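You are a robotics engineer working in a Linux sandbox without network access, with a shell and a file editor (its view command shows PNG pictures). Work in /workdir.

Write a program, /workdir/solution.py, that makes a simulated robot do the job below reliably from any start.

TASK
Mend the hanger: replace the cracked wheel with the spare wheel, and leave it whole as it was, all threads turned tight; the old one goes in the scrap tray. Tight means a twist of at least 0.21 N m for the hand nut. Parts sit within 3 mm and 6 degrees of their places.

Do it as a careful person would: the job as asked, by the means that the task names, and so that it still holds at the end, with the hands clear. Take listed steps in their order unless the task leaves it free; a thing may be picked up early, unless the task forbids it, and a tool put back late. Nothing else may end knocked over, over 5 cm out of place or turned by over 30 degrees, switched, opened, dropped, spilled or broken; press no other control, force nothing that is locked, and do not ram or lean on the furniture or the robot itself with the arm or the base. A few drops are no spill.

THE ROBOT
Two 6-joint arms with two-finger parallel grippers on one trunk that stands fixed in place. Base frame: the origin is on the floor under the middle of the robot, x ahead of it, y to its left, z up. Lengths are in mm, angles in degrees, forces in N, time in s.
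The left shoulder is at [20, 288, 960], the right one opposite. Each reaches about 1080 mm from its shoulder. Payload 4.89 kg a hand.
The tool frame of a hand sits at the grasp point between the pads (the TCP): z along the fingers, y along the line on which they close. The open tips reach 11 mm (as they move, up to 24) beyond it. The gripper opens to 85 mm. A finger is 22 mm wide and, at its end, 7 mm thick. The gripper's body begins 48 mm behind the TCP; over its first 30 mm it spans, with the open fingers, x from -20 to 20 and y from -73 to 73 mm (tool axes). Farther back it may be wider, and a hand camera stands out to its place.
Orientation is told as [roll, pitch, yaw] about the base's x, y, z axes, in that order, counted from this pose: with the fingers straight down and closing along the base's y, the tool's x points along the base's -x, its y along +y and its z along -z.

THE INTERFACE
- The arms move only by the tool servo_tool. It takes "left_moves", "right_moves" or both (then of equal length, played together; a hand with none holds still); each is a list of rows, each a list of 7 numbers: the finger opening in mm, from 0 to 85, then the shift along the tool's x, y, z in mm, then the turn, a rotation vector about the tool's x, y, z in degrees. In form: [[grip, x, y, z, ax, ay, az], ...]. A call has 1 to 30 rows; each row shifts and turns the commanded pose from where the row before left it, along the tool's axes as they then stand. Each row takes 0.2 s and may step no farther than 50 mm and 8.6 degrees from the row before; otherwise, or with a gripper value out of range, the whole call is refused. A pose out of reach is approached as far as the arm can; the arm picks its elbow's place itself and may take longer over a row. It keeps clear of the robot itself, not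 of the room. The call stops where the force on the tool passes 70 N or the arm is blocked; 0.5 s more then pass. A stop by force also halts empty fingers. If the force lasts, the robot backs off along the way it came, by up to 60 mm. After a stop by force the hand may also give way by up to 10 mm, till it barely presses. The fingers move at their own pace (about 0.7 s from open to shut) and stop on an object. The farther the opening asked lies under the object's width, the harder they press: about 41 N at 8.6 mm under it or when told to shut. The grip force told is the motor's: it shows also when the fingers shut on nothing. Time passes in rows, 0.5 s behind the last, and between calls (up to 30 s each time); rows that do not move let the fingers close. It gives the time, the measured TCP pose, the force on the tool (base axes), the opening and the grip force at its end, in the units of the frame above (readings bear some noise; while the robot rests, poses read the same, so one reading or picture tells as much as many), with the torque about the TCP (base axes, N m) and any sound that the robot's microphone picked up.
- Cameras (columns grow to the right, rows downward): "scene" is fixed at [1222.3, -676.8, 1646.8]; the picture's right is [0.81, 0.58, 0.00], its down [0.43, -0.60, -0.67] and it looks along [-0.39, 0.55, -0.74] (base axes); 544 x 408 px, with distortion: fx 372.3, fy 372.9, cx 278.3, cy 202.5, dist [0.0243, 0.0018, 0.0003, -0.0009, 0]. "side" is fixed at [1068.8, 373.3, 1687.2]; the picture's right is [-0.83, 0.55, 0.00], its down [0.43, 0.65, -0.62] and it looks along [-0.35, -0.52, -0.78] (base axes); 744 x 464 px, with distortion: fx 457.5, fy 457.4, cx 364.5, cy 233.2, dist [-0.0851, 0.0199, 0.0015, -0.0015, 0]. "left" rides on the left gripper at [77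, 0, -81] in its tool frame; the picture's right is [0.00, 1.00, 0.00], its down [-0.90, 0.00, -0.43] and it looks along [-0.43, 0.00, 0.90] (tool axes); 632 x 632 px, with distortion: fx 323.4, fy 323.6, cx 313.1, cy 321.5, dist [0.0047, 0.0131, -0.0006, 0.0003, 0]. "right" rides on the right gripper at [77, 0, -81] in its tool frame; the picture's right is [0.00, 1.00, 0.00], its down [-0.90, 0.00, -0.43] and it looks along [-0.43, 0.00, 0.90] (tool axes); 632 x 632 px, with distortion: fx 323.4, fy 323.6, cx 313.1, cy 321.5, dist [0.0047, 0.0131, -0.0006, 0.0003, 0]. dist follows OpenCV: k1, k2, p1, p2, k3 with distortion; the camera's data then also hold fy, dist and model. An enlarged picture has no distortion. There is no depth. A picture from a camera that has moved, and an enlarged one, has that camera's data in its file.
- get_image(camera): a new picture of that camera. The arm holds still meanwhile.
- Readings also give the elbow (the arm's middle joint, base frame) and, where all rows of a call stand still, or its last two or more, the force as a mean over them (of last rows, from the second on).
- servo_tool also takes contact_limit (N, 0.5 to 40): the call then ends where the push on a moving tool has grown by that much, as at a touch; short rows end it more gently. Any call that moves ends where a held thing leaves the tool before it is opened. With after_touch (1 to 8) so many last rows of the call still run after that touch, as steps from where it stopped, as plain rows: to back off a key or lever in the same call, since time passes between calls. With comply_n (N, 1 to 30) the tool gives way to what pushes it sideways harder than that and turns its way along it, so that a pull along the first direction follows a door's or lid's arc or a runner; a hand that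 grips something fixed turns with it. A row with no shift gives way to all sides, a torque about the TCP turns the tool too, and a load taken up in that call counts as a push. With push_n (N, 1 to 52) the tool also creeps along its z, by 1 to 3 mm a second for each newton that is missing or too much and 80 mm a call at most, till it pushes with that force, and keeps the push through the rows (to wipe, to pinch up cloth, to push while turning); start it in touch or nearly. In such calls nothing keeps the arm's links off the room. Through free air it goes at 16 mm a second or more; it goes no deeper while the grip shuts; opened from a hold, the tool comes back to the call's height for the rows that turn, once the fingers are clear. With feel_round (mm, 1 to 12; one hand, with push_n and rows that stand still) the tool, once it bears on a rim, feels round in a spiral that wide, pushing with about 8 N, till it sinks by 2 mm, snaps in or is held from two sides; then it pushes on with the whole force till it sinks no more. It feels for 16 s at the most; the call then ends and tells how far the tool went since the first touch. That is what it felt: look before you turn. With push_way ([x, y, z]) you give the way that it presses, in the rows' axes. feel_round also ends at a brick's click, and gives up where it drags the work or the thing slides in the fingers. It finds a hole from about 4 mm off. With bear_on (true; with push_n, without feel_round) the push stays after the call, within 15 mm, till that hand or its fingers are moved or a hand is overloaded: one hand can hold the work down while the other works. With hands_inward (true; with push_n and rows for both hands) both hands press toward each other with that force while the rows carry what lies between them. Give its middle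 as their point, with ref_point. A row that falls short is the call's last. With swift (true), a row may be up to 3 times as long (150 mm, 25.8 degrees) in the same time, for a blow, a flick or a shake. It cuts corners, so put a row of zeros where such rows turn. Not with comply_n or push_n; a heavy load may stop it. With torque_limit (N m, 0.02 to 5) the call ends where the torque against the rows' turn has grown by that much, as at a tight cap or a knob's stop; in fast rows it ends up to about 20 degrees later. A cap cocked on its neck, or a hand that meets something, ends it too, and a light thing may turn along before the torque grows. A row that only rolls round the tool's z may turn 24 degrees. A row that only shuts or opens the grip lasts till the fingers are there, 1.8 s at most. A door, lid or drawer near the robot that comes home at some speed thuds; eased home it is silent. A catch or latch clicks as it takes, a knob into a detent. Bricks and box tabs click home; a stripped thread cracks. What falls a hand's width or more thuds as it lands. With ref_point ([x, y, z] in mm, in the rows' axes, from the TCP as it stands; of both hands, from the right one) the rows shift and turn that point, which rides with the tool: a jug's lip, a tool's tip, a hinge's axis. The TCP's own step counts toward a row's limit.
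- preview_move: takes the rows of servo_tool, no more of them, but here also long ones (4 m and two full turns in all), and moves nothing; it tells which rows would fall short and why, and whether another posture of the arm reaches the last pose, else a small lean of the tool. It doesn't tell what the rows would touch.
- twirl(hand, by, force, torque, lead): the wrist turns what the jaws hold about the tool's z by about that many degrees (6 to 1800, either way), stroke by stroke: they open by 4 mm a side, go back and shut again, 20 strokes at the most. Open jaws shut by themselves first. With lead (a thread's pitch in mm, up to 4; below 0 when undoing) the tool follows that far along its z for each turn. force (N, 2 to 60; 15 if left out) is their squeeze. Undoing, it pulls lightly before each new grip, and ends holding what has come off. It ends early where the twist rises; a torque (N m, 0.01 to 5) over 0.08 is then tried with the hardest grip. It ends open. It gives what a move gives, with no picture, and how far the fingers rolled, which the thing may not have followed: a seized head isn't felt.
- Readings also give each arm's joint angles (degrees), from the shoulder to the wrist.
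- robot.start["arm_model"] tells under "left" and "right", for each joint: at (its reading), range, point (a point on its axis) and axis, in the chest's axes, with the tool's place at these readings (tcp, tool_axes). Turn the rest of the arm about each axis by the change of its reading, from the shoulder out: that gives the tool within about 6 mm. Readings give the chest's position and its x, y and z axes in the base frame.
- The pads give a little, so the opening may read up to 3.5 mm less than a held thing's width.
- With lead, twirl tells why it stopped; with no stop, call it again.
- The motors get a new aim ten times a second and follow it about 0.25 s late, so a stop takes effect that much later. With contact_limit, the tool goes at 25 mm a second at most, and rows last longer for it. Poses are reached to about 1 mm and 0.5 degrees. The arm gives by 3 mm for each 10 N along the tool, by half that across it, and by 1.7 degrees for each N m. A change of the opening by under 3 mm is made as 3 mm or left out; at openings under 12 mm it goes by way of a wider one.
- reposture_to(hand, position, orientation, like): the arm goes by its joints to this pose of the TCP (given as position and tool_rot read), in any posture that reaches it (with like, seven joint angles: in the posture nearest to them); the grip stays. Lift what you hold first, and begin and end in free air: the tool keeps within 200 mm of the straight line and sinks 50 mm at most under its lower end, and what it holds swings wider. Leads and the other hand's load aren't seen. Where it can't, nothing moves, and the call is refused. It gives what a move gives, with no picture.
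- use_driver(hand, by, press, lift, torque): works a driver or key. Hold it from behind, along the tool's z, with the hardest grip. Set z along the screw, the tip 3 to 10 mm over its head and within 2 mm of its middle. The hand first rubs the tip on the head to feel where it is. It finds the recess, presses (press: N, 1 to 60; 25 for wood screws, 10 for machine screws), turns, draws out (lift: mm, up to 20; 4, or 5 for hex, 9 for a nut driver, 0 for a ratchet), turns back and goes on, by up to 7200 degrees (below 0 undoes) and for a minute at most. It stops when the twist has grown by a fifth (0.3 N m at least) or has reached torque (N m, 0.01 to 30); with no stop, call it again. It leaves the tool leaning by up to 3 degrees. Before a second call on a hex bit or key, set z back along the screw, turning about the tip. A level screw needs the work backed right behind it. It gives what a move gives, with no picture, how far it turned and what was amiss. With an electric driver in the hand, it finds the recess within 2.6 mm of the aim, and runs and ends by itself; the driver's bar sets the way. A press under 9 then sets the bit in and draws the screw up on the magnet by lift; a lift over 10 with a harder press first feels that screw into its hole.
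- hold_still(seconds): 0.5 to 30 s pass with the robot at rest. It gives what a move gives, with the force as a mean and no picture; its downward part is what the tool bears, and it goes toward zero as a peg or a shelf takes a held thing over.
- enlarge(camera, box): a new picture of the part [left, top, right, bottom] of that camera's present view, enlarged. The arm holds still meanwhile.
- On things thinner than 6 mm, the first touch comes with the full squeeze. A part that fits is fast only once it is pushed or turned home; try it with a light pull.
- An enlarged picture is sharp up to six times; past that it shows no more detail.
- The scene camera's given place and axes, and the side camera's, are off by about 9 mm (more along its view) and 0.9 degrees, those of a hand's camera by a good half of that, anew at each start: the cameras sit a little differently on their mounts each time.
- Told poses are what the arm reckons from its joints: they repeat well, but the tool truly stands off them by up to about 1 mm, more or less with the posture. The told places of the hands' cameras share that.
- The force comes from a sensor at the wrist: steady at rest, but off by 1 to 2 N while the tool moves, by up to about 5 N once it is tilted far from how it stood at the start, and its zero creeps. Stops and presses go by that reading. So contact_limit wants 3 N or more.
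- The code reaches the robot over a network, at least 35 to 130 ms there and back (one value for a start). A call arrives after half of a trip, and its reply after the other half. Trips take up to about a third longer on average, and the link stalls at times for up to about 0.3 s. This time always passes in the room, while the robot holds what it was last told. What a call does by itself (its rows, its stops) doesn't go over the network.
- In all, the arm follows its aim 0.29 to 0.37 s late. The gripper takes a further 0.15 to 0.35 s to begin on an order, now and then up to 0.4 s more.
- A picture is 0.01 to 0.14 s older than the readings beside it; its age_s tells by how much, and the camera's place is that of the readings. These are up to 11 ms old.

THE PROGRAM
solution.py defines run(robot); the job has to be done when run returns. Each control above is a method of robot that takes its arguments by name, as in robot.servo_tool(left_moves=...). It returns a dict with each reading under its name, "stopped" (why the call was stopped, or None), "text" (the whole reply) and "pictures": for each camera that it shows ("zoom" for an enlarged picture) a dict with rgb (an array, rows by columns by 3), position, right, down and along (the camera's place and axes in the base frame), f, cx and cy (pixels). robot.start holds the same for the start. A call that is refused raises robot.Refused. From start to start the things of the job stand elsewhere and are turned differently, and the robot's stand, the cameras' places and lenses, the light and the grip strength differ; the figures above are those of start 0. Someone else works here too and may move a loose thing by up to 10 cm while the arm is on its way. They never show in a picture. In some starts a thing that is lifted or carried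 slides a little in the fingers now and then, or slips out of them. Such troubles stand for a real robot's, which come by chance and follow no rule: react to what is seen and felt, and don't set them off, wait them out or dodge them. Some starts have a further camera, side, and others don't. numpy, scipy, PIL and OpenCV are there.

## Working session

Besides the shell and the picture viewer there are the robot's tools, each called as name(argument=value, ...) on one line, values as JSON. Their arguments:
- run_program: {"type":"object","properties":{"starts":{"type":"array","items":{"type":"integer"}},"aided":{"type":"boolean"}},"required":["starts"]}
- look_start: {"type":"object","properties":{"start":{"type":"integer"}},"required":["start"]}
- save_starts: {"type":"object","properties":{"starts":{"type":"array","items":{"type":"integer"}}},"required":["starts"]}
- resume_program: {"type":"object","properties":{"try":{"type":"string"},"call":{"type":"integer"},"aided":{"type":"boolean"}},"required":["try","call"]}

Start 0 reads:
t: 0.0
left_position: [544.4, 132.7, 1159.4]
left_tool_rot: [0.0, 0.0, 0.0]
left_force: [0.5, -0.1, 0.3]
left_torque: [0.01, 0.07, 0.01]
left_width: 85.3
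left_gripper_force: 0.0
left_joint angles: [16.9, 7.5, 0.0, 79.6, 87.1, 90.0, 16.9]
left_elbow: [111.1, 397.0, 1380.8]
right_position: [503.3, -246.9, 1200.8]
right_tool_rot: [0.0, 0.1, 0.0]
right_force: [0.1, 0.1, -0.1]
right_torque: [-0.02, 0.02, 0.01]
right_width: 85.3
right_gripper_force: 0.1
right_joint angles: [5.0, -4.1, 0.0, 85.5, 81.3, 90.0, 5.0]
right_elbow: [29.0, -416.0, 1383.9]
chest position: [-0.0, -0.0, 959.9]
chest axes: [[1.0, -0.0002, 0.0], [0.0002, 1.0, 0.0], [0.0, 0.0, 1.0]]
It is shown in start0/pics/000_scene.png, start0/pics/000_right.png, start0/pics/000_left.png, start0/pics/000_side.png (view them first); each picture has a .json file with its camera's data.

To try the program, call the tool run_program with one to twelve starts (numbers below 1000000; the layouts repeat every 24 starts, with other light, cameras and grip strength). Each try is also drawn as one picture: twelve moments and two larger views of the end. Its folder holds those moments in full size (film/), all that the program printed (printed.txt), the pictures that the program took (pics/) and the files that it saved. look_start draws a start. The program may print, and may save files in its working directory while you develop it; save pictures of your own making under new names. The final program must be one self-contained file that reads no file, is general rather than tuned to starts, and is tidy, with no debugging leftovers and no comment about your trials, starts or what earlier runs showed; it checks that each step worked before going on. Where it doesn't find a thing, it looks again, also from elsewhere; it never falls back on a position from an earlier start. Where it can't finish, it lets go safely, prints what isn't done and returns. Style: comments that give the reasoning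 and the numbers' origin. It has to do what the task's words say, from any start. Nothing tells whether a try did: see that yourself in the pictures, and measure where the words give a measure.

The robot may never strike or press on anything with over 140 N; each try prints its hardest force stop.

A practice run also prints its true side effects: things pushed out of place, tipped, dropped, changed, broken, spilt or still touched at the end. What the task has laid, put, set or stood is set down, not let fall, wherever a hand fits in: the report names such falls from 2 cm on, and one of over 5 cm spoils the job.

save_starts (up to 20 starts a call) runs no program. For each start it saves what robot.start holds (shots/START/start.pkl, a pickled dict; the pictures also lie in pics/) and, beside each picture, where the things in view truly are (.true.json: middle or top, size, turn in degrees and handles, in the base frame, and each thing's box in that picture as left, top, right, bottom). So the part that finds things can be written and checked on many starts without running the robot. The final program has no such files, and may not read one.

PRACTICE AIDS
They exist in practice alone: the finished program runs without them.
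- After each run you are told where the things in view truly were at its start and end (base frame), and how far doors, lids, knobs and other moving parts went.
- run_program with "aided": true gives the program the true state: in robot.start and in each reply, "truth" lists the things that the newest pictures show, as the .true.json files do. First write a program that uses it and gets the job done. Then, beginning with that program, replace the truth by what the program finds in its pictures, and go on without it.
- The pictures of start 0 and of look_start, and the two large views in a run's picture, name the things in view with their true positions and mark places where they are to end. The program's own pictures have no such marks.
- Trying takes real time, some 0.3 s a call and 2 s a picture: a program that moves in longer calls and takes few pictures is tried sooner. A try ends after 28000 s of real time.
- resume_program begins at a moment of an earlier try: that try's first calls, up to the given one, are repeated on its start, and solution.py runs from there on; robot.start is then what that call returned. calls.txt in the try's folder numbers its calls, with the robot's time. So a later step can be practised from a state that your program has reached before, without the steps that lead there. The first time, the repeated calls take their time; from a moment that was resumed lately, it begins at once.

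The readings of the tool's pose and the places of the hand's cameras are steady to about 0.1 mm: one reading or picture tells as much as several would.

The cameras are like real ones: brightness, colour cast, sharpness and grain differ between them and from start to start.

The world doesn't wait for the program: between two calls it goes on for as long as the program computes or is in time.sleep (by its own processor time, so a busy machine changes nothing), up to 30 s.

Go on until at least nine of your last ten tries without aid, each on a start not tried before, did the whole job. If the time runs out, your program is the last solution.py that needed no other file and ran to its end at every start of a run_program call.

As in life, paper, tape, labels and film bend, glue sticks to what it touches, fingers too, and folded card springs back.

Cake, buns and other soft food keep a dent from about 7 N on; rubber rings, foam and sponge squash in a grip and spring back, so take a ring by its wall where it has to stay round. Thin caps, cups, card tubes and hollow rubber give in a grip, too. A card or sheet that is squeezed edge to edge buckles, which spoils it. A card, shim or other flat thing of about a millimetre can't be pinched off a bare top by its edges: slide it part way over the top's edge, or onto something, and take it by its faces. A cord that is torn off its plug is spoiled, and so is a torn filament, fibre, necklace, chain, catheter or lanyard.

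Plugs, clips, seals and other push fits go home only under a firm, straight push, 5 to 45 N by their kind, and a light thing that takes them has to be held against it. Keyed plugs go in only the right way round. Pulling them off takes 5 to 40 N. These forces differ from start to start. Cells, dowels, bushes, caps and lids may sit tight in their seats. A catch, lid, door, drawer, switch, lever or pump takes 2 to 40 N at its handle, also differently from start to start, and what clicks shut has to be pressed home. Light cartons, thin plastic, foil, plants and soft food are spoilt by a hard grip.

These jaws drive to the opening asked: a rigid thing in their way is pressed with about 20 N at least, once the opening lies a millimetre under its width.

```bash
cd /workdir; ls -laR . | head -50; for f in start0/pics/*.json; do echo $f; cat $f; echo; done; nproc; python3 -c "import cv2, scipy, numpy; print(cv2.__version__, scipy.__version__, numpy.__version__)"
```

```text
.:
total 16
drwxr-xr-x  4 agent agent 4096 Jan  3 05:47 .
drwxr-xr-x 22 root  root  4096 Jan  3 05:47 ..
drwxr-xr-x  2 agent agent 4096 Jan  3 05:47 pics
drwxr-xr-x  3 agent agent 4096 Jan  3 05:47 start0

./pics:
total 8
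drwxr-xr-x 2 agent agent 4096 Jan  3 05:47 .
drwxr-xr-x 4 agent agent 4096 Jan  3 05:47 ..

./start0:
total 12
drwxr-xr-x 3 agent agent 4096 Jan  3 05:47 .
drwxr-xr-x 4 agent agent 4096 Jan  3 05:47 ..
drwxr-xr-x 2 agent agent 4096 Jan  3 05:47 pics

./start0/pics:
total 1944
drwxr-xr-x 2 agent agent   4096 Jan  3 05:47 .
drwxr-xr-x 3 agent agent   4096 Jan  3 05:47 ..
-rw-r--r-- 1 agent agent    270 Jan  1  1970 000_left.json
-rw-r--r-- 1 agent agent 476835 Jan  1  1970 000_left.png
-rw-r--r-- 1 agent agent    270 Jan  1  1970 000_right.json
-rw-r--r-- 1 agent agent 528257 Jan  1  1970 000_right.png
-rw-r--r-- 1 agent agent    272 Jan  1  1970 000_scene.json
-rw-r--r-- 1 agent agent 372181 Jan  1  1970 000_scene.png
-rw-r--r-- 1 agent agent    274 Jan  1  1970 000_side.json
-rw-r--r-- 1 agent agent 585065 Jan  1  1970 000_side.png
start0/pics/000_left.json
{"position": [467.5, 133.8, 1241.0], "right": [0.0005, 1.0, -0.0008], "down": [0.9034, -0.0001, 0.429], "along": [0.429, -0.001, -0.9034], "f": 323.4, "cx": 313.1, "cy": 321.5, "fy": 323.6, "dist": [0.0047, 0.0131, -0.0006, 0.0003, 0], "model": "radial", "age_s": 0.027}
start0/pics/000_right.json
{"position": [426.7, -246.9, 1282.6], "right": [0.0008, 1.0, 0.0005], "down": [0.9038, -0.0009, 0.428], "along": [0.428, 0.0001, -0.9038], "f": 323.4, "cx": 313.1, "cy": 321.5, "fy": 323.6, "dist": [0.0047, 0.0131, -0.0006, 0.0003, 0], "model": "radial", "age_s": 0.039}
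start0/pics/000_scene.json
{"position": [1222.3, -676.8, 1646.8], "right": [0.8133, 0.5818, 0.0], "down": [0.4319, -0.6038, -0.67], "along": [-0.3898, 0.545, -0.7423], "f": 372.3, "cx": 278.3, "cy": 202.5, "fy": 372.9, "dist": [0.0243, 0.0018, 0.0003, -0.0009, 0], "model": "radial", "age_s": 0.021}
start0/pics/000_side.json
{"position": [1068.8, 373.3, 1687.2], "right": [-0.8331, 0.5532, 0.0], "down": [0.432, 0.6506, -0.6246], "along": [-0.3455, -0.5203, -0.7809], "f": 457.5, "cx": 364.5, "cy": 233.2, "fy": 457.4, "dist": [-0.0851, 0.0199, 0.0015, -0.0015, 0], "model": "radial", "age_s": 0.03}
2
4.12.0 1.16.1 2.3.5
```

View /workdir/start0/pics/000_scene.png

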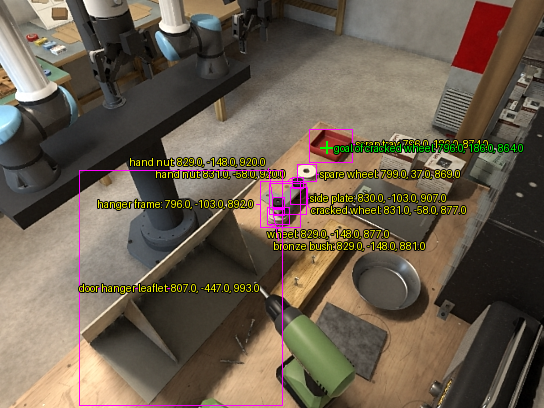

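View /workdir/start0/pics/000_right.png

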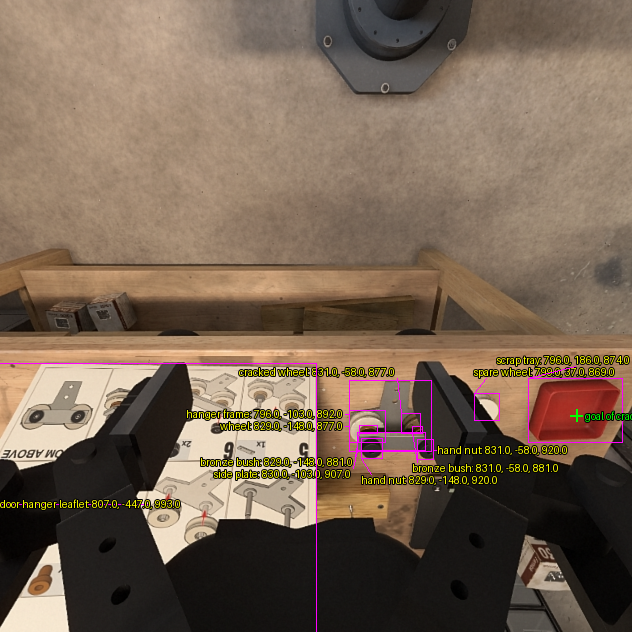

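View /workdir/start0/pics/000_left.png

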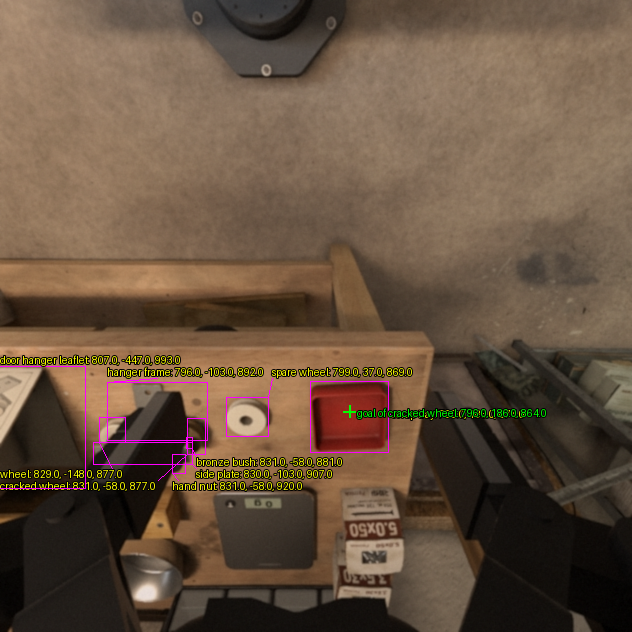

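View /workdir/start0/pics/000_side.png

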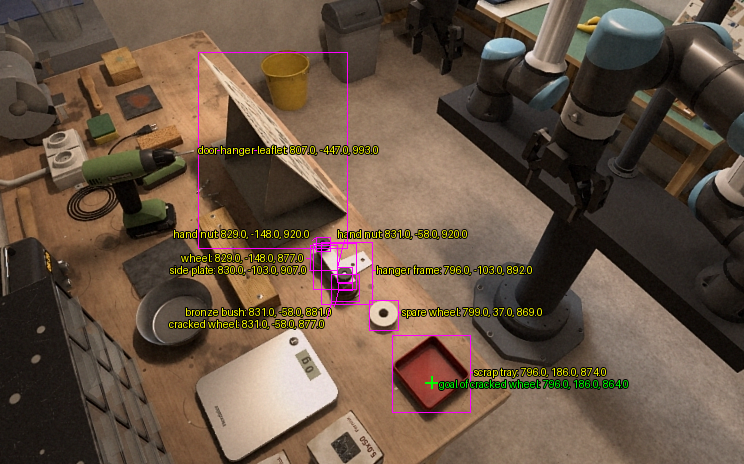

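save_starts(starts=[0,1,2,3,4,5,6,7,8,9,10,11])

```text
shots/0: start.pkl, pics/000_scene.true.json, pics/000_right.true.json, pics/000_left.true.json, pics/000_side.true.json
shots/1: start.pkl, pics/000_scene.true.json, pics/000_right.true.json, pics/000_left.true.json, pics/000_side.true.json
shots/2: start.pkl, pics/000_scene.true.json, pics/000_right.true.json, pics/000_left.true.json, pics/000_side.true.json
shots/3: start.pkl, pics/000_scene.true.json, pics/000_right.true.json, pics/000_left.true.json, pics/000_side.true.json
shots/4: start.pkl, pics/000_scene.true.json, pics/000_right.true.json, pics/000_left.true.json, pics/000_side.true.json
shots/5: start.pkl, pics/000_scene.true.json, pics/000_right.true.json, pics/000_left.true.json, pics/000_side.true.json
shots/6: start.pkl, pics/000_scene.true.json, pics/000_right.true.json, pics/000_left.true.json, pics/000_side.true.json
shots/7: start.pkl, pics/000_scene.true.json, pics/000_right.true.json, pics/000_left.true.json, pics/000_side.true.json
shots/8: start.pkl, pics/000_scene.true.json, pics/000_right.true.json, pics/000_left.true.json, pics/000_side.true.json
shots/9: start.pkl, pics/000_scene.true.json, pics/000_right.true.json, pics/000_left.true.json, pics/000_side.true.json
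shots/10: start.pkl, pics/000_scene.true.json, pics/000_right.true.json, pics/000_left.true.json, pics/000_side.true.json
shots/11: start.pkl, pics/000_scene.true.json, pics/000_right.true.json, pics/000_left.true.json, pics/000_side.true.json
```

```bash
cd /workdir; ls shots/0 shots/0/pics; cat shots/0/pics/000_scene.true.json; python3 -c "
import pickle
s=pickle.load(open('shots/0/start.pkl','rb'))
for k,v in s.items():
    if k!='pictures': print(k,':',v)
for k,v in s['pictures'].items(): print(k,{a:b for a,b in v.items() if a!='rgb'})
"
```

```text
shots/0:
pics
start.pkl

shots/0/pics:
000_left.json
000_left.png
000_left.true.json
000_right.json
000_right.png
000_right.true.json
000_scene.json
000_scene.png
000_scene.true.json
000_side.json
000_side.png
000_side.true.json
{"time_s": 0.0, "things": [{"name": "hanger frame", "centre": [796.0, -103.0, 892.0], "size": [144.0, 103.0, 65.0], "yaw": -91.0, "tilt": 0, "foot_top_z": [860.0, 925.0], "box": [260, 181, 300, 227]}, {"name": "spare wheel", "centre": [799.0, 37.0, 869.0], "size": [58.0, 58.0, 18.0], "yaw": 69.0, "tilt": 0, "foot_top_z": [860.0, 878.0], "box": [297, 164, 316, 181]}, {"name": "bronze bush", "centre": [831.0, -58.0, 881.0], "size": [30.0, 30.0, 26.0], "yaw": -91.0, "tilt": 0, "foot_top_z": [868.0, 894.0]}, {"name": "wheel", "centre": [829.0, -148.0, 877.0], "size": [58.0, 58.0, 18.0], "yaw": -91.0, "tilt": 0, "foot_top_z": [868.0, 886.0], "box": [267, 207, 289, 224]}, {"name": "bronze bush", "centre": [829.0, -148.0, 881.0], "size": [30.0, 30.0, 26.0], "yaw": -91.0, "tilt": 0, "foot_top_z": [868.0, 894.0], "box": [273, 209, 284, 215]}, {"name": "side plate", "centre": [830.0, -103.0, 907.0], "size": [128.0, 30.0, 8.0], "yaw": -91.0, "tilt": 0, "foot_top_z": [903.0, 911.0], "box": [269, 183, 306, 214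]}, {"name": "hand nut", "centre": [831.0, -58.0, 920.0], "size": [30.0, 30.0, 17.0], "yaw": -91.0, "tilt": 0, "foot_top_z": [911.0, 928.0], "box": [292, 177, 303, 188]}, {"name": "hand nut", "centre": [829.0, -148.0, 920.0], "size": [30.0, 30.0, 17.0], "yaw": -91.0, "tilt": 0, "foot_top_z": [911.0, 928.0], "box": [272, 197, 284, 208]}, {"name": "cracked wheel", "centre": [831.0, -58.0, 877.0], "size": [58.0, 58.0, 18.0], "yaw": -91.0, "tilt": 0, "foot_top_z": [868.0, 886.0], "box": [290, 187, 307, 204]}, {"name": "scrap tray", "top": [796.0, 186.0, 864.0], "size": [99.0, 99.0], "yaw": -87.0}, {"name": "scrap tray", "centre": [796.0, 186.0, 874.0], "size": [105.0, 105.0, 28.0], "yaw": -87.0, "tilt": 0, "foot_top_z": [860.0, 888.0], "box": [309, 129, 352, 162]}, {"name": "door hanger leaflet", "centre": [807.0, -447.0, 993.0], "size": [420.0, 193.0, 265.0], "yaw": -91.0, "tilt": 0, "foot_top_z": [860.0, 1125.0], "box": [79, 170, 282, 405]}]}stopped : None
text : t: 0.0
left_position: [544.4, 132.7, 1159.4]
left_tool_rot: [0.0, 0.0, 0.0]
left_force: [0.5, -0.1, 0.3]
left_torque: [0.01, 0.07, 0.01]
left_width: 85.3
left_gripper_force: 0.0
left_joint angles: [16.9, 7.5, 0.0, 79.6, 87.1, 90.0, 16.9]
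left_elbow: [111.1, 397.0, 1380.8]
right_position: [503.3, -246.9, 1200.8]
right_tool_rot: [0.0, 0.1, 0.0]
right_force: [0.1, 0.1, -0.1]
right_torque: [-0.02, 0.02, 0.01]
right_width: 85.3
right_gripper_force: 0.1
right_joint angles: [5.0, -4.1, 0.0, 85.5, 81.3, 90.0, 5.0]
right_elbow: [29.0, -416.0, 1383.9]
chest position: [-0.0, -0.0, 959.9]
chest axes: [[1.0, -0.0002, 0.0], [0.0002, 1.0, 0.0], [0.0, 0.0, 1.0]]
t : 0.0
left_position : [544.4, 132.7, 1159.4]
left_tool_rot : [0.0, 0.0, 0.0]
left_force : [0.5, -0.1, 0.3]
left_torque : [0.01, 0.07, 0.01]
left_width : 85.3
left_gripper_force : 0.0
left_joint angles : [16.9, 7.5, 0.0, 79.6, 87.1, 90.0, 16.9]
left_elbow : [111.1, 397.0, 1380.8]
right_position : [503.3, -246.9, 1200.8]
right_tool_rot : [0.0, 0.1, 0.0]
right_force : [0.1, 0.1, -0.1]
right_torque : [-0.02, 0.02, 0.01]
right_width : 85.3
right_gripper_force : 0.1
right_joint angles : [5.0, -4.1, 0.0, 85.5, 81.3, 90.0, 5.0]
right_elbow : [29.0, -416.0, 1383.9]
chest position : [-0.0, -0.0, 959.9]
chest axes : [[1.0, -0.0002, 0.0], [0.0002, 1.0, 0.0], [0.0, 0.0, 1.0]]
arm_model : {'left': {'at': [16.88, 7.47, 0.01, 79.63, 87.12, 89.97, 16.86], 'range': [[-170.0, 170.0], [-95.0, 112.0], [0.0, 0.0], [2.0, 164.0], [-66.0, 273.0], [-170.0, 170.0], [-175.0, 175.0]], 'point': [[60.0, 420.0, 0.0], [19.9, 287.9, 0.0], [19.9, 287.9, 0.0], [110.8, 397.3, 421.4], [485.4, 283.6, 441.3], [448.6, 162.1, 441.3], [544.3, 132.9, 341.3]], 'axis': [[0.0, 0.0, -1.0], [0.2904, 0.9569, 0.0], [0.0, 0.0, 0.0], [0.2904, 0.9569, 0.0], [-0.2904, -0.9569, 0.0], [0.9569, -0.2904, 0.0005], [-0.0003, 0.0007, 1.0]], 'slides': [False, False, False, False, False, False, False], 'tcp': [544.3, 132.8, 199.3], 'tool_axes': [[-1.0, 0.0003, -0.0003], [0.0003, 1.0, -0.0007], [0.0003, -0.0007, -1.0]]}, 'right':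 {'at': [4.97, -4.13, 0.0, 85.46, 81.27, 89.97, 5.0], 'range': [[-170.0, 170.0], [-95.0, 112.0], [0.0, 0.0], [2.0, 164.0], [-66.0, 273.0], [-170.0, 170.0], [-175.0, 175.0]], 'point': [[60.0, -420.0, 0.0], [48.0, -282.5, 0.0], [48.0, -282.5, 0.0], [28.9, -415.7, 423.9], [415.0, -382.1, 483.0], [403.9, -255.6, 483.0], [503.5, -246.9, 382.9]], 'axis': [[0.0, 0.0, 1.0], [-0.0867, 0.9962, 0.0], [0.0, 0.0, 0.0], [-0.0867, 0.9962, 0.0], [0.0867, -0.9962, 0.0], [-0.9962, -0.0867, 0.0011], [-0.0011, 0.0004, -1.0]], 'slides': [False, False, False, False, False, False, False], 'tcp': [503.3, -246.8, 240.8], 'tool_axes': [[-1.0, 0.0004, 0.0011], [0.0004, 1.0, 0.0004], [-0.0011, 0.0004, -1.0]]}}
scene {'position': array([1222.3, -676.8, 1646.8]), 'right': array([0.8133, 0.5818, 0.    ]), 'down': array([ 0.4319, -0.6038, -0.67  ]), 'along': array([-0.3898,  0.545 , -0.7423]), 'f': 372.3, 'cx': 278.3, 'cy': 202.5, 'fy': 372.9, 'dist': array([ 0.0243,  0.0018,  0.0003, -0.0009,  0.    ]), 'model': 'radial', 'age_s': 0.021}
right {'position': array([ 426.7, -246.9, 1282.6]), 'right': array([8.e-04, 1.e+00, 5.e-04]), 'down': array([ 9.038e-01, -9.000e-04,  4.280e-01]), 'along': array([ 4.280e-01,  1.000e-04, -9.038e-01]), 'f': 323.4, 'cx': 313.1, 'cy': 321.5, 'fy': 323.6, 'dist': array([ 0.0047,  0.0131, -0.0006,  0.0003,  0.    ]), 'model': 'radial', 'age_s': 0.039}
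left {'position': array([ 467.5,  133.8, 1241. ]), 'right': array([ 5.e-04,  1.e+00, -8.e-04]), 'down': array([ 9.034e-01, -1.000e-04,  4.290e-01]), 'along': array([ 0.429 , -0.001 , -0.9034]), 'f': 323.4, 'cx': 313.1, 'cy': 321.5, 'fy': 323.6, 'dist': array([ 0.0047,  0.0131, -0.0006,  0.0003,  0.    ]), 'model': 'radial', 'age_s': 0.027}
side {'position': array([1068.8,  373.3, 1687.2]), 'right': array([-0.8331,  0.5532,  0.    ]), 'down': array([ 0.432 ,  0.6506, -0.6246]), 'along': array([-0.3455, -0.5203, -0.7809]), 'f': 457.5, 'cx': 364.5, 'cy': 233.2, 'fy': 457.4, 'dist': array([-0.0851,  0.0199,  0.0015, -0.0015,  0.    ]), 'model': 'radial', 'age_s': 0.03}
```

save_starts(starts=[12,13,14,15,16,17,18,19,20,21,22,23])

```text
shots/12: start.pkl, pics/000_scene.true.json, pics/000_right.true.json, pics/000_left.true.json, pics/000_side.true.json
shots/13: start.pkl, pics/000_scene.true.json, pics/000_right.true.json, pics/000_left.true.json, pics/000_side.true.json
shots/14: start.pkl, pics/000_scene.true.json, pics/000_right.true.json, pics/000_left.true.json, pics/000_side.true.json
shots/15: start.pkl, pics/000_scene.true.json, pics/000_right.true.json, pics/000_left.true.json, pics/000_side.true.json
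shots/16: start.pkl, pics/000_scene.true.json, pics/000_right.true.json, pics/000_left.true.json, pics/000_side.true.json
shots/17: start.pkl, pics/000_scene.true.json, pics/000_right.true.json, pics/000_left.true.json, pics/000_side.true.json
shots/18: start.pkl, pics/000_scene.true.json, pics/000_right.true.json, pics/000_left.true.json, pics/000_side.true.json
shots/19: start.pkl, pics/000_scene.true.json, pics/000_right.true.json, pics/000_left.true.json, pics/000_side.true.json
shots/20: start.pkl, pics/000_scene.true.json, pics/000_right.true.json, pics/000_left.true.json, pics/000_side.true.json
shots/21: start.pkl, pics/000_scene.true.json, pics/000_right.true.json, pics/000_left.true.json, pics/000_side.true.json
shots/22: start.pkl, pics/000_scene.true.json, pics/000_right.true.json, pics/000_left.true.json, pics/000_side.true.json
shots/23: start.pkl, pics/000_scene.true.json, pics/000_right.true.json, pics/000_left.true.json, pics/000_side.true.json
```

```bash
cd /workdir; cat > truth.py <<'E'
import json,glob,pickle
def things(s):
    out=[]
    for f in sorted(glob.glob(f'shots/{s}/pics/*.true.json')):
        for t in json.load(open(f))['things']:
            t={k:v for k,v in t.items() if k!='box'}
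            if t not in out: out.append(t)
    return out
if __name__=='__main__':
  for s in range(24):
    st=pickle.load(open(f'shots/{s}/start.pkl','rb'))
    print('==',s,list(st['pictures']),st['left_position'],st['right_position'],st['chest position'])
    for t in sorted(things(s),key=lambda t:t['name']):
        if 'centre' in t and (s<3 or t['name'] not in ('bronze bush','hand nut')): print('  ',t['name'][:14],*[int(x) for x in t['centre']],'|',*[int(x) for x in t['size']],'|',int(t['yaw']),int(t['foot_top_z'][0]))
E
python3 truth.py
```

```text
== 0 ['scene', 'right', 'left', 'side'] [544.4, 132.7, 1159.4] [503.3, -246.9, 1200.8] [-0.0, -0.0, 959.9]
   bronze bush 831 -58 881 | 30 30 26 | -91 868
   bronze bush 829 -148 881 | 30 30 26 | -91 868
   cracked wheel 831 -58 877 | 58 58 18 | -91 868
   door hanger le 807 -447 993 | 420 193 265 | -91 860
   hand nut 831 -58 920 | 30 30 17 | -91 911
   hand nut 829 -148 920 | 30 30 17 | -91 911
   hanger frame 796 -103 892 | 144 103 65 | -91 860
   scrap tray 796 186 874 | 105 105 28 | -87 860
   side plate 830 -103 907 | 128 30 8 | -91 903
   spare wheel 799 37 869 | 58 58 18 | 69 860
   wheel 829 -148 877 | 58 58 18 | -91 868
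== 1 ['scene', 'right', 'left', 'side'] [525.6, 193.5, 1190.7] [490.5, -270.9, 1146.9] [-0.1, -0.1, 960.1]
   black collar 785 -120 899 | 22 22 9 | -99 894
   bronze bush 799 -32 881 | 30 30 26 | -99 868
   bronze bush 785 -120 881 | 30 30 26 | -99 868
   cracked wheel 799 -32 877 | 58 58 18 | -99 868
   door hanger le 759 -404 993 | 420 193 265 | -91 860
   hand nut 799 -32 920 | 30 30 17 | -99 911
   hand nut 785 -120 920 | 30 30 17 | -99 911
   hanger frame 759 -71 892 | 144 103 65 | -99 860
   scrap tray 788 268 874 | 105 105 28 | -82 860
   side plate 792 -76 907 | 128 30 8 | -99 903
   spare wheel 812 77 869 | 58 58 18 | 158 860
   wheel 785 -120 877 | 58 58 18 | -99 868
== 2 ['scene', 'right', 'left', 'side'] [528.8, 186.5, 1178.0] [567.8, -328.6, 1154.8] [-0.1, 0.1, 960.0]
   bronze bush 733 -102 881 | 30 30 26 | -92 868
   bronze bush 729 -192 881 | 30 30 26 | -92 868
   cracked wheel 733 -102 877 | 58 58 18 | -92 868
   door hanger le 665 -623 993 | 420 193 265 | -88 860
   hand nut 733 -102 920 | 30 30 17 | -92 911
   hand nut 729 -192 920 | 30 30 17 | -92 911
   hanger frame 698 -146 892 | 144 103 65 | -92 860Traceback (most recent call last):
  File "/workdir/truth.py", line 14, in <module>
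    if 'centre' in t and (s<3 or t['name'] not in ('bronze bush','hand nut')): print('  ',t['name'][:14],*[int(x) for x in t['centre']],'|',*[int(x) for x in t['size']],'|',int(t['yaw']),int(t['foot_top_z'][0]))
                                                                                                                                                              ~^^^^^^^^
KeyError: 'size'
```

```bash
cd /workdir; cat > truth.py <<'E'
import json,glob,pickle
def things(s):
    out=[]
    for f in sorted(glob.glob(f'shots/{s}/pics/*.true.json')):
        for t in json.load(open(f))['things']:
            t={k:v for k,v in t.items() if k!='box'}
            if t not in out: out.append(t)
    return out
if __name__=='__main__':
  for s in range(2,24):
    st=pickle.load(open(f'shots/{s}/start.pkl','rb'))
    print('==',s,len(st['pictures']))
    o=[]
    for t in sorted(things(s),key=lambda t:t['name']):
        if 'size' not in t: o.append(str(t)); continue
        if 'centre' in t and (t['name'] not in ('bronze bush','hand nut','wheel','side plate')): o.append(' '.join(map(str,[t['name'][:7],*[int(x) for x in t['centre'][:2]],'y',int(t['yaw'])]))+ (f" {t['size']} z{t['foot_top_z'][0]}" if t['name'] in('hanger frame',) and (t['size']!=[144,103,65] or t['foot_top_z'][0]!=860) else ''))
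    print(' ; '.join(o))
E
python3 truth.py; python3 -c "
from truth import *
S=set()
for s in range(24):
    for t in things(s):
        S.add((t['name'],str(t.get('size')),str(t.get('foot_top_z'))))
for x in sorted(S): print(x)
"
```

```text
== 2 4
cracked 733 -102 y -92 ; door ha 665 -623 y -88 ; hanger  698 -146 y -92 ; {'name': 'kitchen scale tare button', 'centre': [829.0, -155.0, 879.0], 'handles': [[829.0, -155.0, 881.0]], 'moves': 'slides', 'axis': [0.0, 0.0, -1.0], 'now': -0.0, 'shut_open': [0.0, 2.0]} ; {'name': 'left started screw', 'centre': [845.0, -320.0, 917.0], 'moves': 'slides', 'axis': [0.0, 0.0, -1.0], 'now': 0.0, 'shut_open': [0.0, 22.0]} ; {'name': 'middle started screw', 'centre': [845.0, -390.0, 917.0], 'moves': 'slides', 'axis': [0.0, 0.0, -1.0], 'now': 0.0, 'shut_open': [0.0, 22.0]} ; {'name': 'right started screw', 'centre': [845.0, -460.0, 917.0], 'moves': 'slides', 'axis': [0.0, 0.0, -1.0], 'now': 0.0, 'shut_open': [0.0, 22.0]} ; scrap t 662 56 y -58 ; spare w 580 -109 y 13
== 3 4
black c 819 -29 y -95 ; black c 812 -119 y -95 ; cracked 819 -29 y -95 ; door ha 817 -577 y -94 ; hanger  782 -71 y -95 ; scrap t 883 116 y -90 ; screw b 1007 128 y -86 ; spare w 866 -268 y -54
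== 4 4
black c 805 -84 y -81 ; black c 819 -173 y -81 ; cracked 805 -84 y -81 ; door ha 815 -512 y -91 ; hanger  779 -133 y -81 ; scrap t 809 172 y -89 ; spare w 776 33 y 11
== 5 4
black c 703 -124 y -77 ; black c 724 -212 y -77 ; cracked 703 -124 y -77 ; door ha 713 -520 y -88 ; {'name': 'driver chuck', 'centre': [937.0, -488.0, 1050.0], 'moves': 'turns', 'axis': [-0.97, 0.26, 0.0], 'pivot': [943.0, -489.0, 1050.0], 'now': 0.0, 'shut_open': [0.0, 360.0]} ; hanger  681 -175 y -77 ; {'name': 'right started screw', 'centre': [895.0, -360.0, 917.0], 'moves': 'slides', 'axis': [0.0, 0.0, -1.0], 'now': 0.0, 'shut_open': [0.0, 22.0]} ; scrap t 688 157 y -86 ; spare w 799 -12 y -137
== 6 4
black c 837 -186 y -89 ; black c 838 -276 y -89 ; cracked 837 -186 y -89 ; door ha 823 -627 y -88 ; hanger  804 -231 y -89 ; spare w 930 -185 y -103
== 7 4
black c 842 -211 y -84 ; black c 851 -301 y -84 ; cracked 842 -211 y -84 ; hanger  813 -260 y -84 ; spare w 824 -117 y 70
== 8 4
black c 727 -54 y -72 ; black c 755 -140 y -72 ; cracked 727 -54 y -72 ; door ha 726 -440 y -91 ; hanger  709 -108 y -72 ; {'name': 'left started screw', 'centre': [895.0, -170.0, 917.0], 'moves': 'slides', 'axis': [0.0, 0.0, -1.0], 'now': 0.0, 'shut_open': [0.0, 22.0]} ; {'name': 'middle started screw', 'centre': [895.0, -240.0, 917.0], 'moves': 'slides', 'axis': [0.0, 0.0, -1.0], 'now': 0.0, 'shut_open': [0.0, 22.0]} ; scrap t 711 191 y -125 ; spare w 783 47 y -74
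== 9 4
black c 703 -9 y -80 ; black c 719 -98 y -80 ; cracked 703 -9 y -80 ; door ha 721 -525 y -91 ; hanger  678 -59 y -80 ; {'name': 'left started screw', 'centre': [895.0, -170.0, 917.0], 'moves': 'slides', 'axis': [0.0, 0.0, -1.0], 'now': 0.0, 'shut_open': [0.0, 22.0]} ; {'name': 'middle started screw', 'centre': [895.0, -240.0, 917.0], 'moves': 'slides', 'axis': [0.0, 0.0, -1.0], 'now': 0.0, 'shut_open': [0.0, 22.0]} ; scrap t 718 166 y 118 ; spare w 792 -222 y -139
== 10 4
black c 824 -208 y -108 ; cracked 852 -123 y -108 ; door ha 825 -560 y -92 ; hanger  806 -155 y -108 ; scrap t 781 141 y -67 ; spare w 897 7 y -166
== 11 4
black c 864 -48 y -82 ; black c 877 -137 y -82 ; cracked 864 -48 y -82 ; door ha 873 -436 y -93 ; hanger  838 -98 y -82 ; scrap t 888 112 y -100 ; spare w 765 111 y -93
== 12 4
black c 800 -160 y -74 ; black c 825 -246 y -74 ; cracked 800 -160 y -74 ; door ha 776 -527 y -88 ; hanger  780 -212 y -74 ; {'name': 'middle started screw', 'centre': [945.0, -340.0, 917.0], 'moves': 'slides', 'axis': [0.0, 0.0, -1.0], 'now': 0.0, 'shut_open': [0.0, 22.0]} ; scrap t 798 71 y -107 ; spare w 753 -61 y 155
== 13 4
black c 814 -27 y -85 ; black c 822 -117 y -85 ; cracked 814 -27 y -85 ; door ha 764 -437 y -86 ; hanger  784 -75 y -85 ; scrap t 734 234 y -84 ; spare w 755 57 y 19
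== 14 4
black c 847 -297 y -111 ; cracked 879 -213 y -111 ; door ha 813 -635 y -92 ; hanger  832 -243 y -111 ; scrap t 861 31 y -100 ; spare w 795 -98 y -93
== 15 4
black c 796 -216 y -86 ; black c 803 -306 y -86 ; cracked 796 -216 y -86 ; hanger  766 -264 y -86 ; scrap t 829 63 y -73 ; spare w 865 -89 y -114
== 16 4
black c 861 -118 y -83 ; cracked 850 -28 y -83 ; door ha 812 -480 y -90 ; hanger  822 -77 y -83 ; spare w 877 -211 y 164
== 17 4
black c 881 -195 y -64 ; cracked 841 -114 y -64 ; door ha 821 -597 y -93 ; hanger  831 -169 y -64 ; scrap t 863 79 y -98 ; spare w 740 24 y -124
== 18 4
black c 726 -76 y -93 ; black c 721 -166 y -93 ; cracked 726 -76 y -93 ; door ha 714 -479 y -94 ; hanger  690 -119 y -93 ; {'name': 'kitchen scale tare button', 'centre': [879.0, -5.0, 879.0], 'handles': [[879.0, -5.0, 881.0]], 'moves': 'slides', 'axis': [0.0, 0.0, -1.0], 'now': -0.0, 'shut_open': [0.0, 2.0]} ; scrap t 773 70 y -19 ; screw b 907 229 y -86 ; spare w 627 43 y 74
== 19 4
black c 845 -72 y -101 ; black c 828 -160 y -101 ; cracked 845 -72 y -101 ; hanger  803 -109 y -101 ; spare w 725 32 y 80
== 20 4
black c 765 -165 y -97 ; black c 754 -254 y -97 ; cracked 765 -165 y -97 ; door ha 764 -615 y -93 ; hanger  726 -206 y -97 ; {'name': 'middle started screw', 'centre': [945.0, -340.0, 917.0], 'moves': 'slides', 'axis': [0.0, 0.0, -1.0], 'now': 0.0, 'shut_open': [0.0, 22.0]} ; {'name': 'right started screw', 'centre': [945.0, -410.0, 917.0], 'moves': 'slides', 'axis': [0.0, 0.0, -1.0], 'now': 0.0, 'shut_open': [0.0, 22.0]} ; scrap t 839 110 y -93 ; spare w 716 -23 y -57
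== 21 4
black c 695 -251 y -125 ; cracked 747 -178 y -125 ; door ha 722 -547 y -87 ; {'name': 'driver chuck', 'centre': [937.0, -538.0, 1050.0], 'moves': 'turns', 'axis': [-0.97, 0.26, 0.0], 'pivot': [943.0, -539.0, 1050.0], 'now': 0.0, 'shut_open': [0.0, 360.0]} ; hanger  694 -195 y -125 ; spare w 727 -39 y -134 ; thick s 865 -540 y -70 ; thick s 871 -575 y -20 ; thick s 877 -610 y 30
== 22 4
black c 719 -158 y -93 ; cracked 724 -68 y -93 ; door ha 669 -461 y -94 ; hanger  688 -111 y -93 ; {'name': 'left started screw', 'centre': [845.0, -170.0, 917.0], 'moves': 'slides', 'axis': [0.0, 0.0, -1.0], 'now': 0.0, 'shut_open': [0.0, 22.0]} ; {'name': 'middle started screw', 'centre': [845.0, -240.0, 917.0], 'moves': 'slides', 'axis': [0.0, 0.0, -1.0], 'now': 0.0, 'shut_open': [0.0, 22.0]} ; {'name': 'right started screw', 'centre': [845.0, -310.0, 917.0], 'moves': 'slides', 'axis': [0.0, 0.0, -1.0], 'now': 0.0, 'shut_open': [0.0, 22.0]} ; scrap t 722 202 y -79 ; spare w 630 19 y 10
== 23 4
black c 842 -122 y -71 ; black c 872 -207 y -71 ; cracked 842 -122 y -71 ; door ha 809 -503 y -91 ; hanger  825 -176 y -71 ; spare w 875 70 y 53
('black collar', '[22.0, 22.0, 9.0]', '[894.0, 903.0]')
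('bronze bush', '[30.0, 30.0, 26.0]', '[868.0, 894.0]')
('cracked wheel', '[58.0, 58.0, 18.0]', '[868.0, 886.0]')
('door hanger leaflet', '[420.0, 193.0, 265.0]', '[860.0, 1125.0]')
('driver chuck', 'None', 'None')
('hand nut', '[30.0, 30.0, 17.0]', '[911.0, 928.0]')
('hanger frame', '[144.0, 103.0, 65.0]', '[860.0, 925.0]')
('kitchen scale tare button', 'None', 'None')
('left started screw', 'None', 'None')
('middle started screw', 'None', 'None')
('right started screw', 'None', 'None')
('scrap tray', '[105.0, 105.0, 28.0]', '[860.0, 888.0]')
('scrap tray', '[99.0, 99.0]', 'None')
('screw box', '[89.0, 88.0, 87.0]', '[860.0, 947.0]')
('side plate', '[128.0, 30.0, 8.0]', '[903.0, 911.0]')
('spare wheel', '[58.0, 58.0, 18.0]', '[860.0, 878.0]')
('thick screw', '[50.0, 10.0, 9.0]', '[858.0, 869.0]')
('wheel', '[58.0, 58.0, 18.0]', '[868.0, 886.0]')
```

```bash
cd /workdir; cat > mont.py <<'E'
import sys,cv2,numpy as np
def mont(ims,out,cols=3,w=None,labels=None):
    ims=[cv2.imread(i) if isinstance(i,str) else i for i in ims]
    if w: ims=[cv2.resize(i,(w,int(i.shape[0]*w/i.shape[1])),interpolation=cv2.INTER_AREA if w<i.shape[1] else cv2.INTER_CUBIC) for i in ims]
    H=max(i.shape[0] for i in ims);W=max(i.shape[1] for i in ims)
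    rows=(len(ims)+cols-1)//cols
    M=np.zeros((H*rows,W*cols,3),np.uint8)
    for k,i in enumerate(ims):
        i=i.copy()
        if labels: cv2.putText(i,str(labels[k]),(4,16),0,0.55,(0,255,255),2)
        M[k//cols*H:k//cols*H+i.shape[0],k%cols*W:k%cols*W+i.shape[1]]=i
    cv2.imwrite(out,M)
if __name__=='__main__':
    mont(sys.argv[4:],sys.argv[1],int(sys.argv[2]),int(sys.argv[3]) or None,[a.split('/')[-1][:-4] for a in sys.argv[4:]])
E
python3 -c "
from mont import *
mont([f'shots/{s}/pics/000_scene.png' for s in range(12)],'/tmp/a.png',4,500,list(range(12)))
mont([f'shots/{s}/pics/000_side.png' for s in range(12,24)],'/tmp/b.png',3,660,list(range(12,24)))
"
```

```text
(no output)
```

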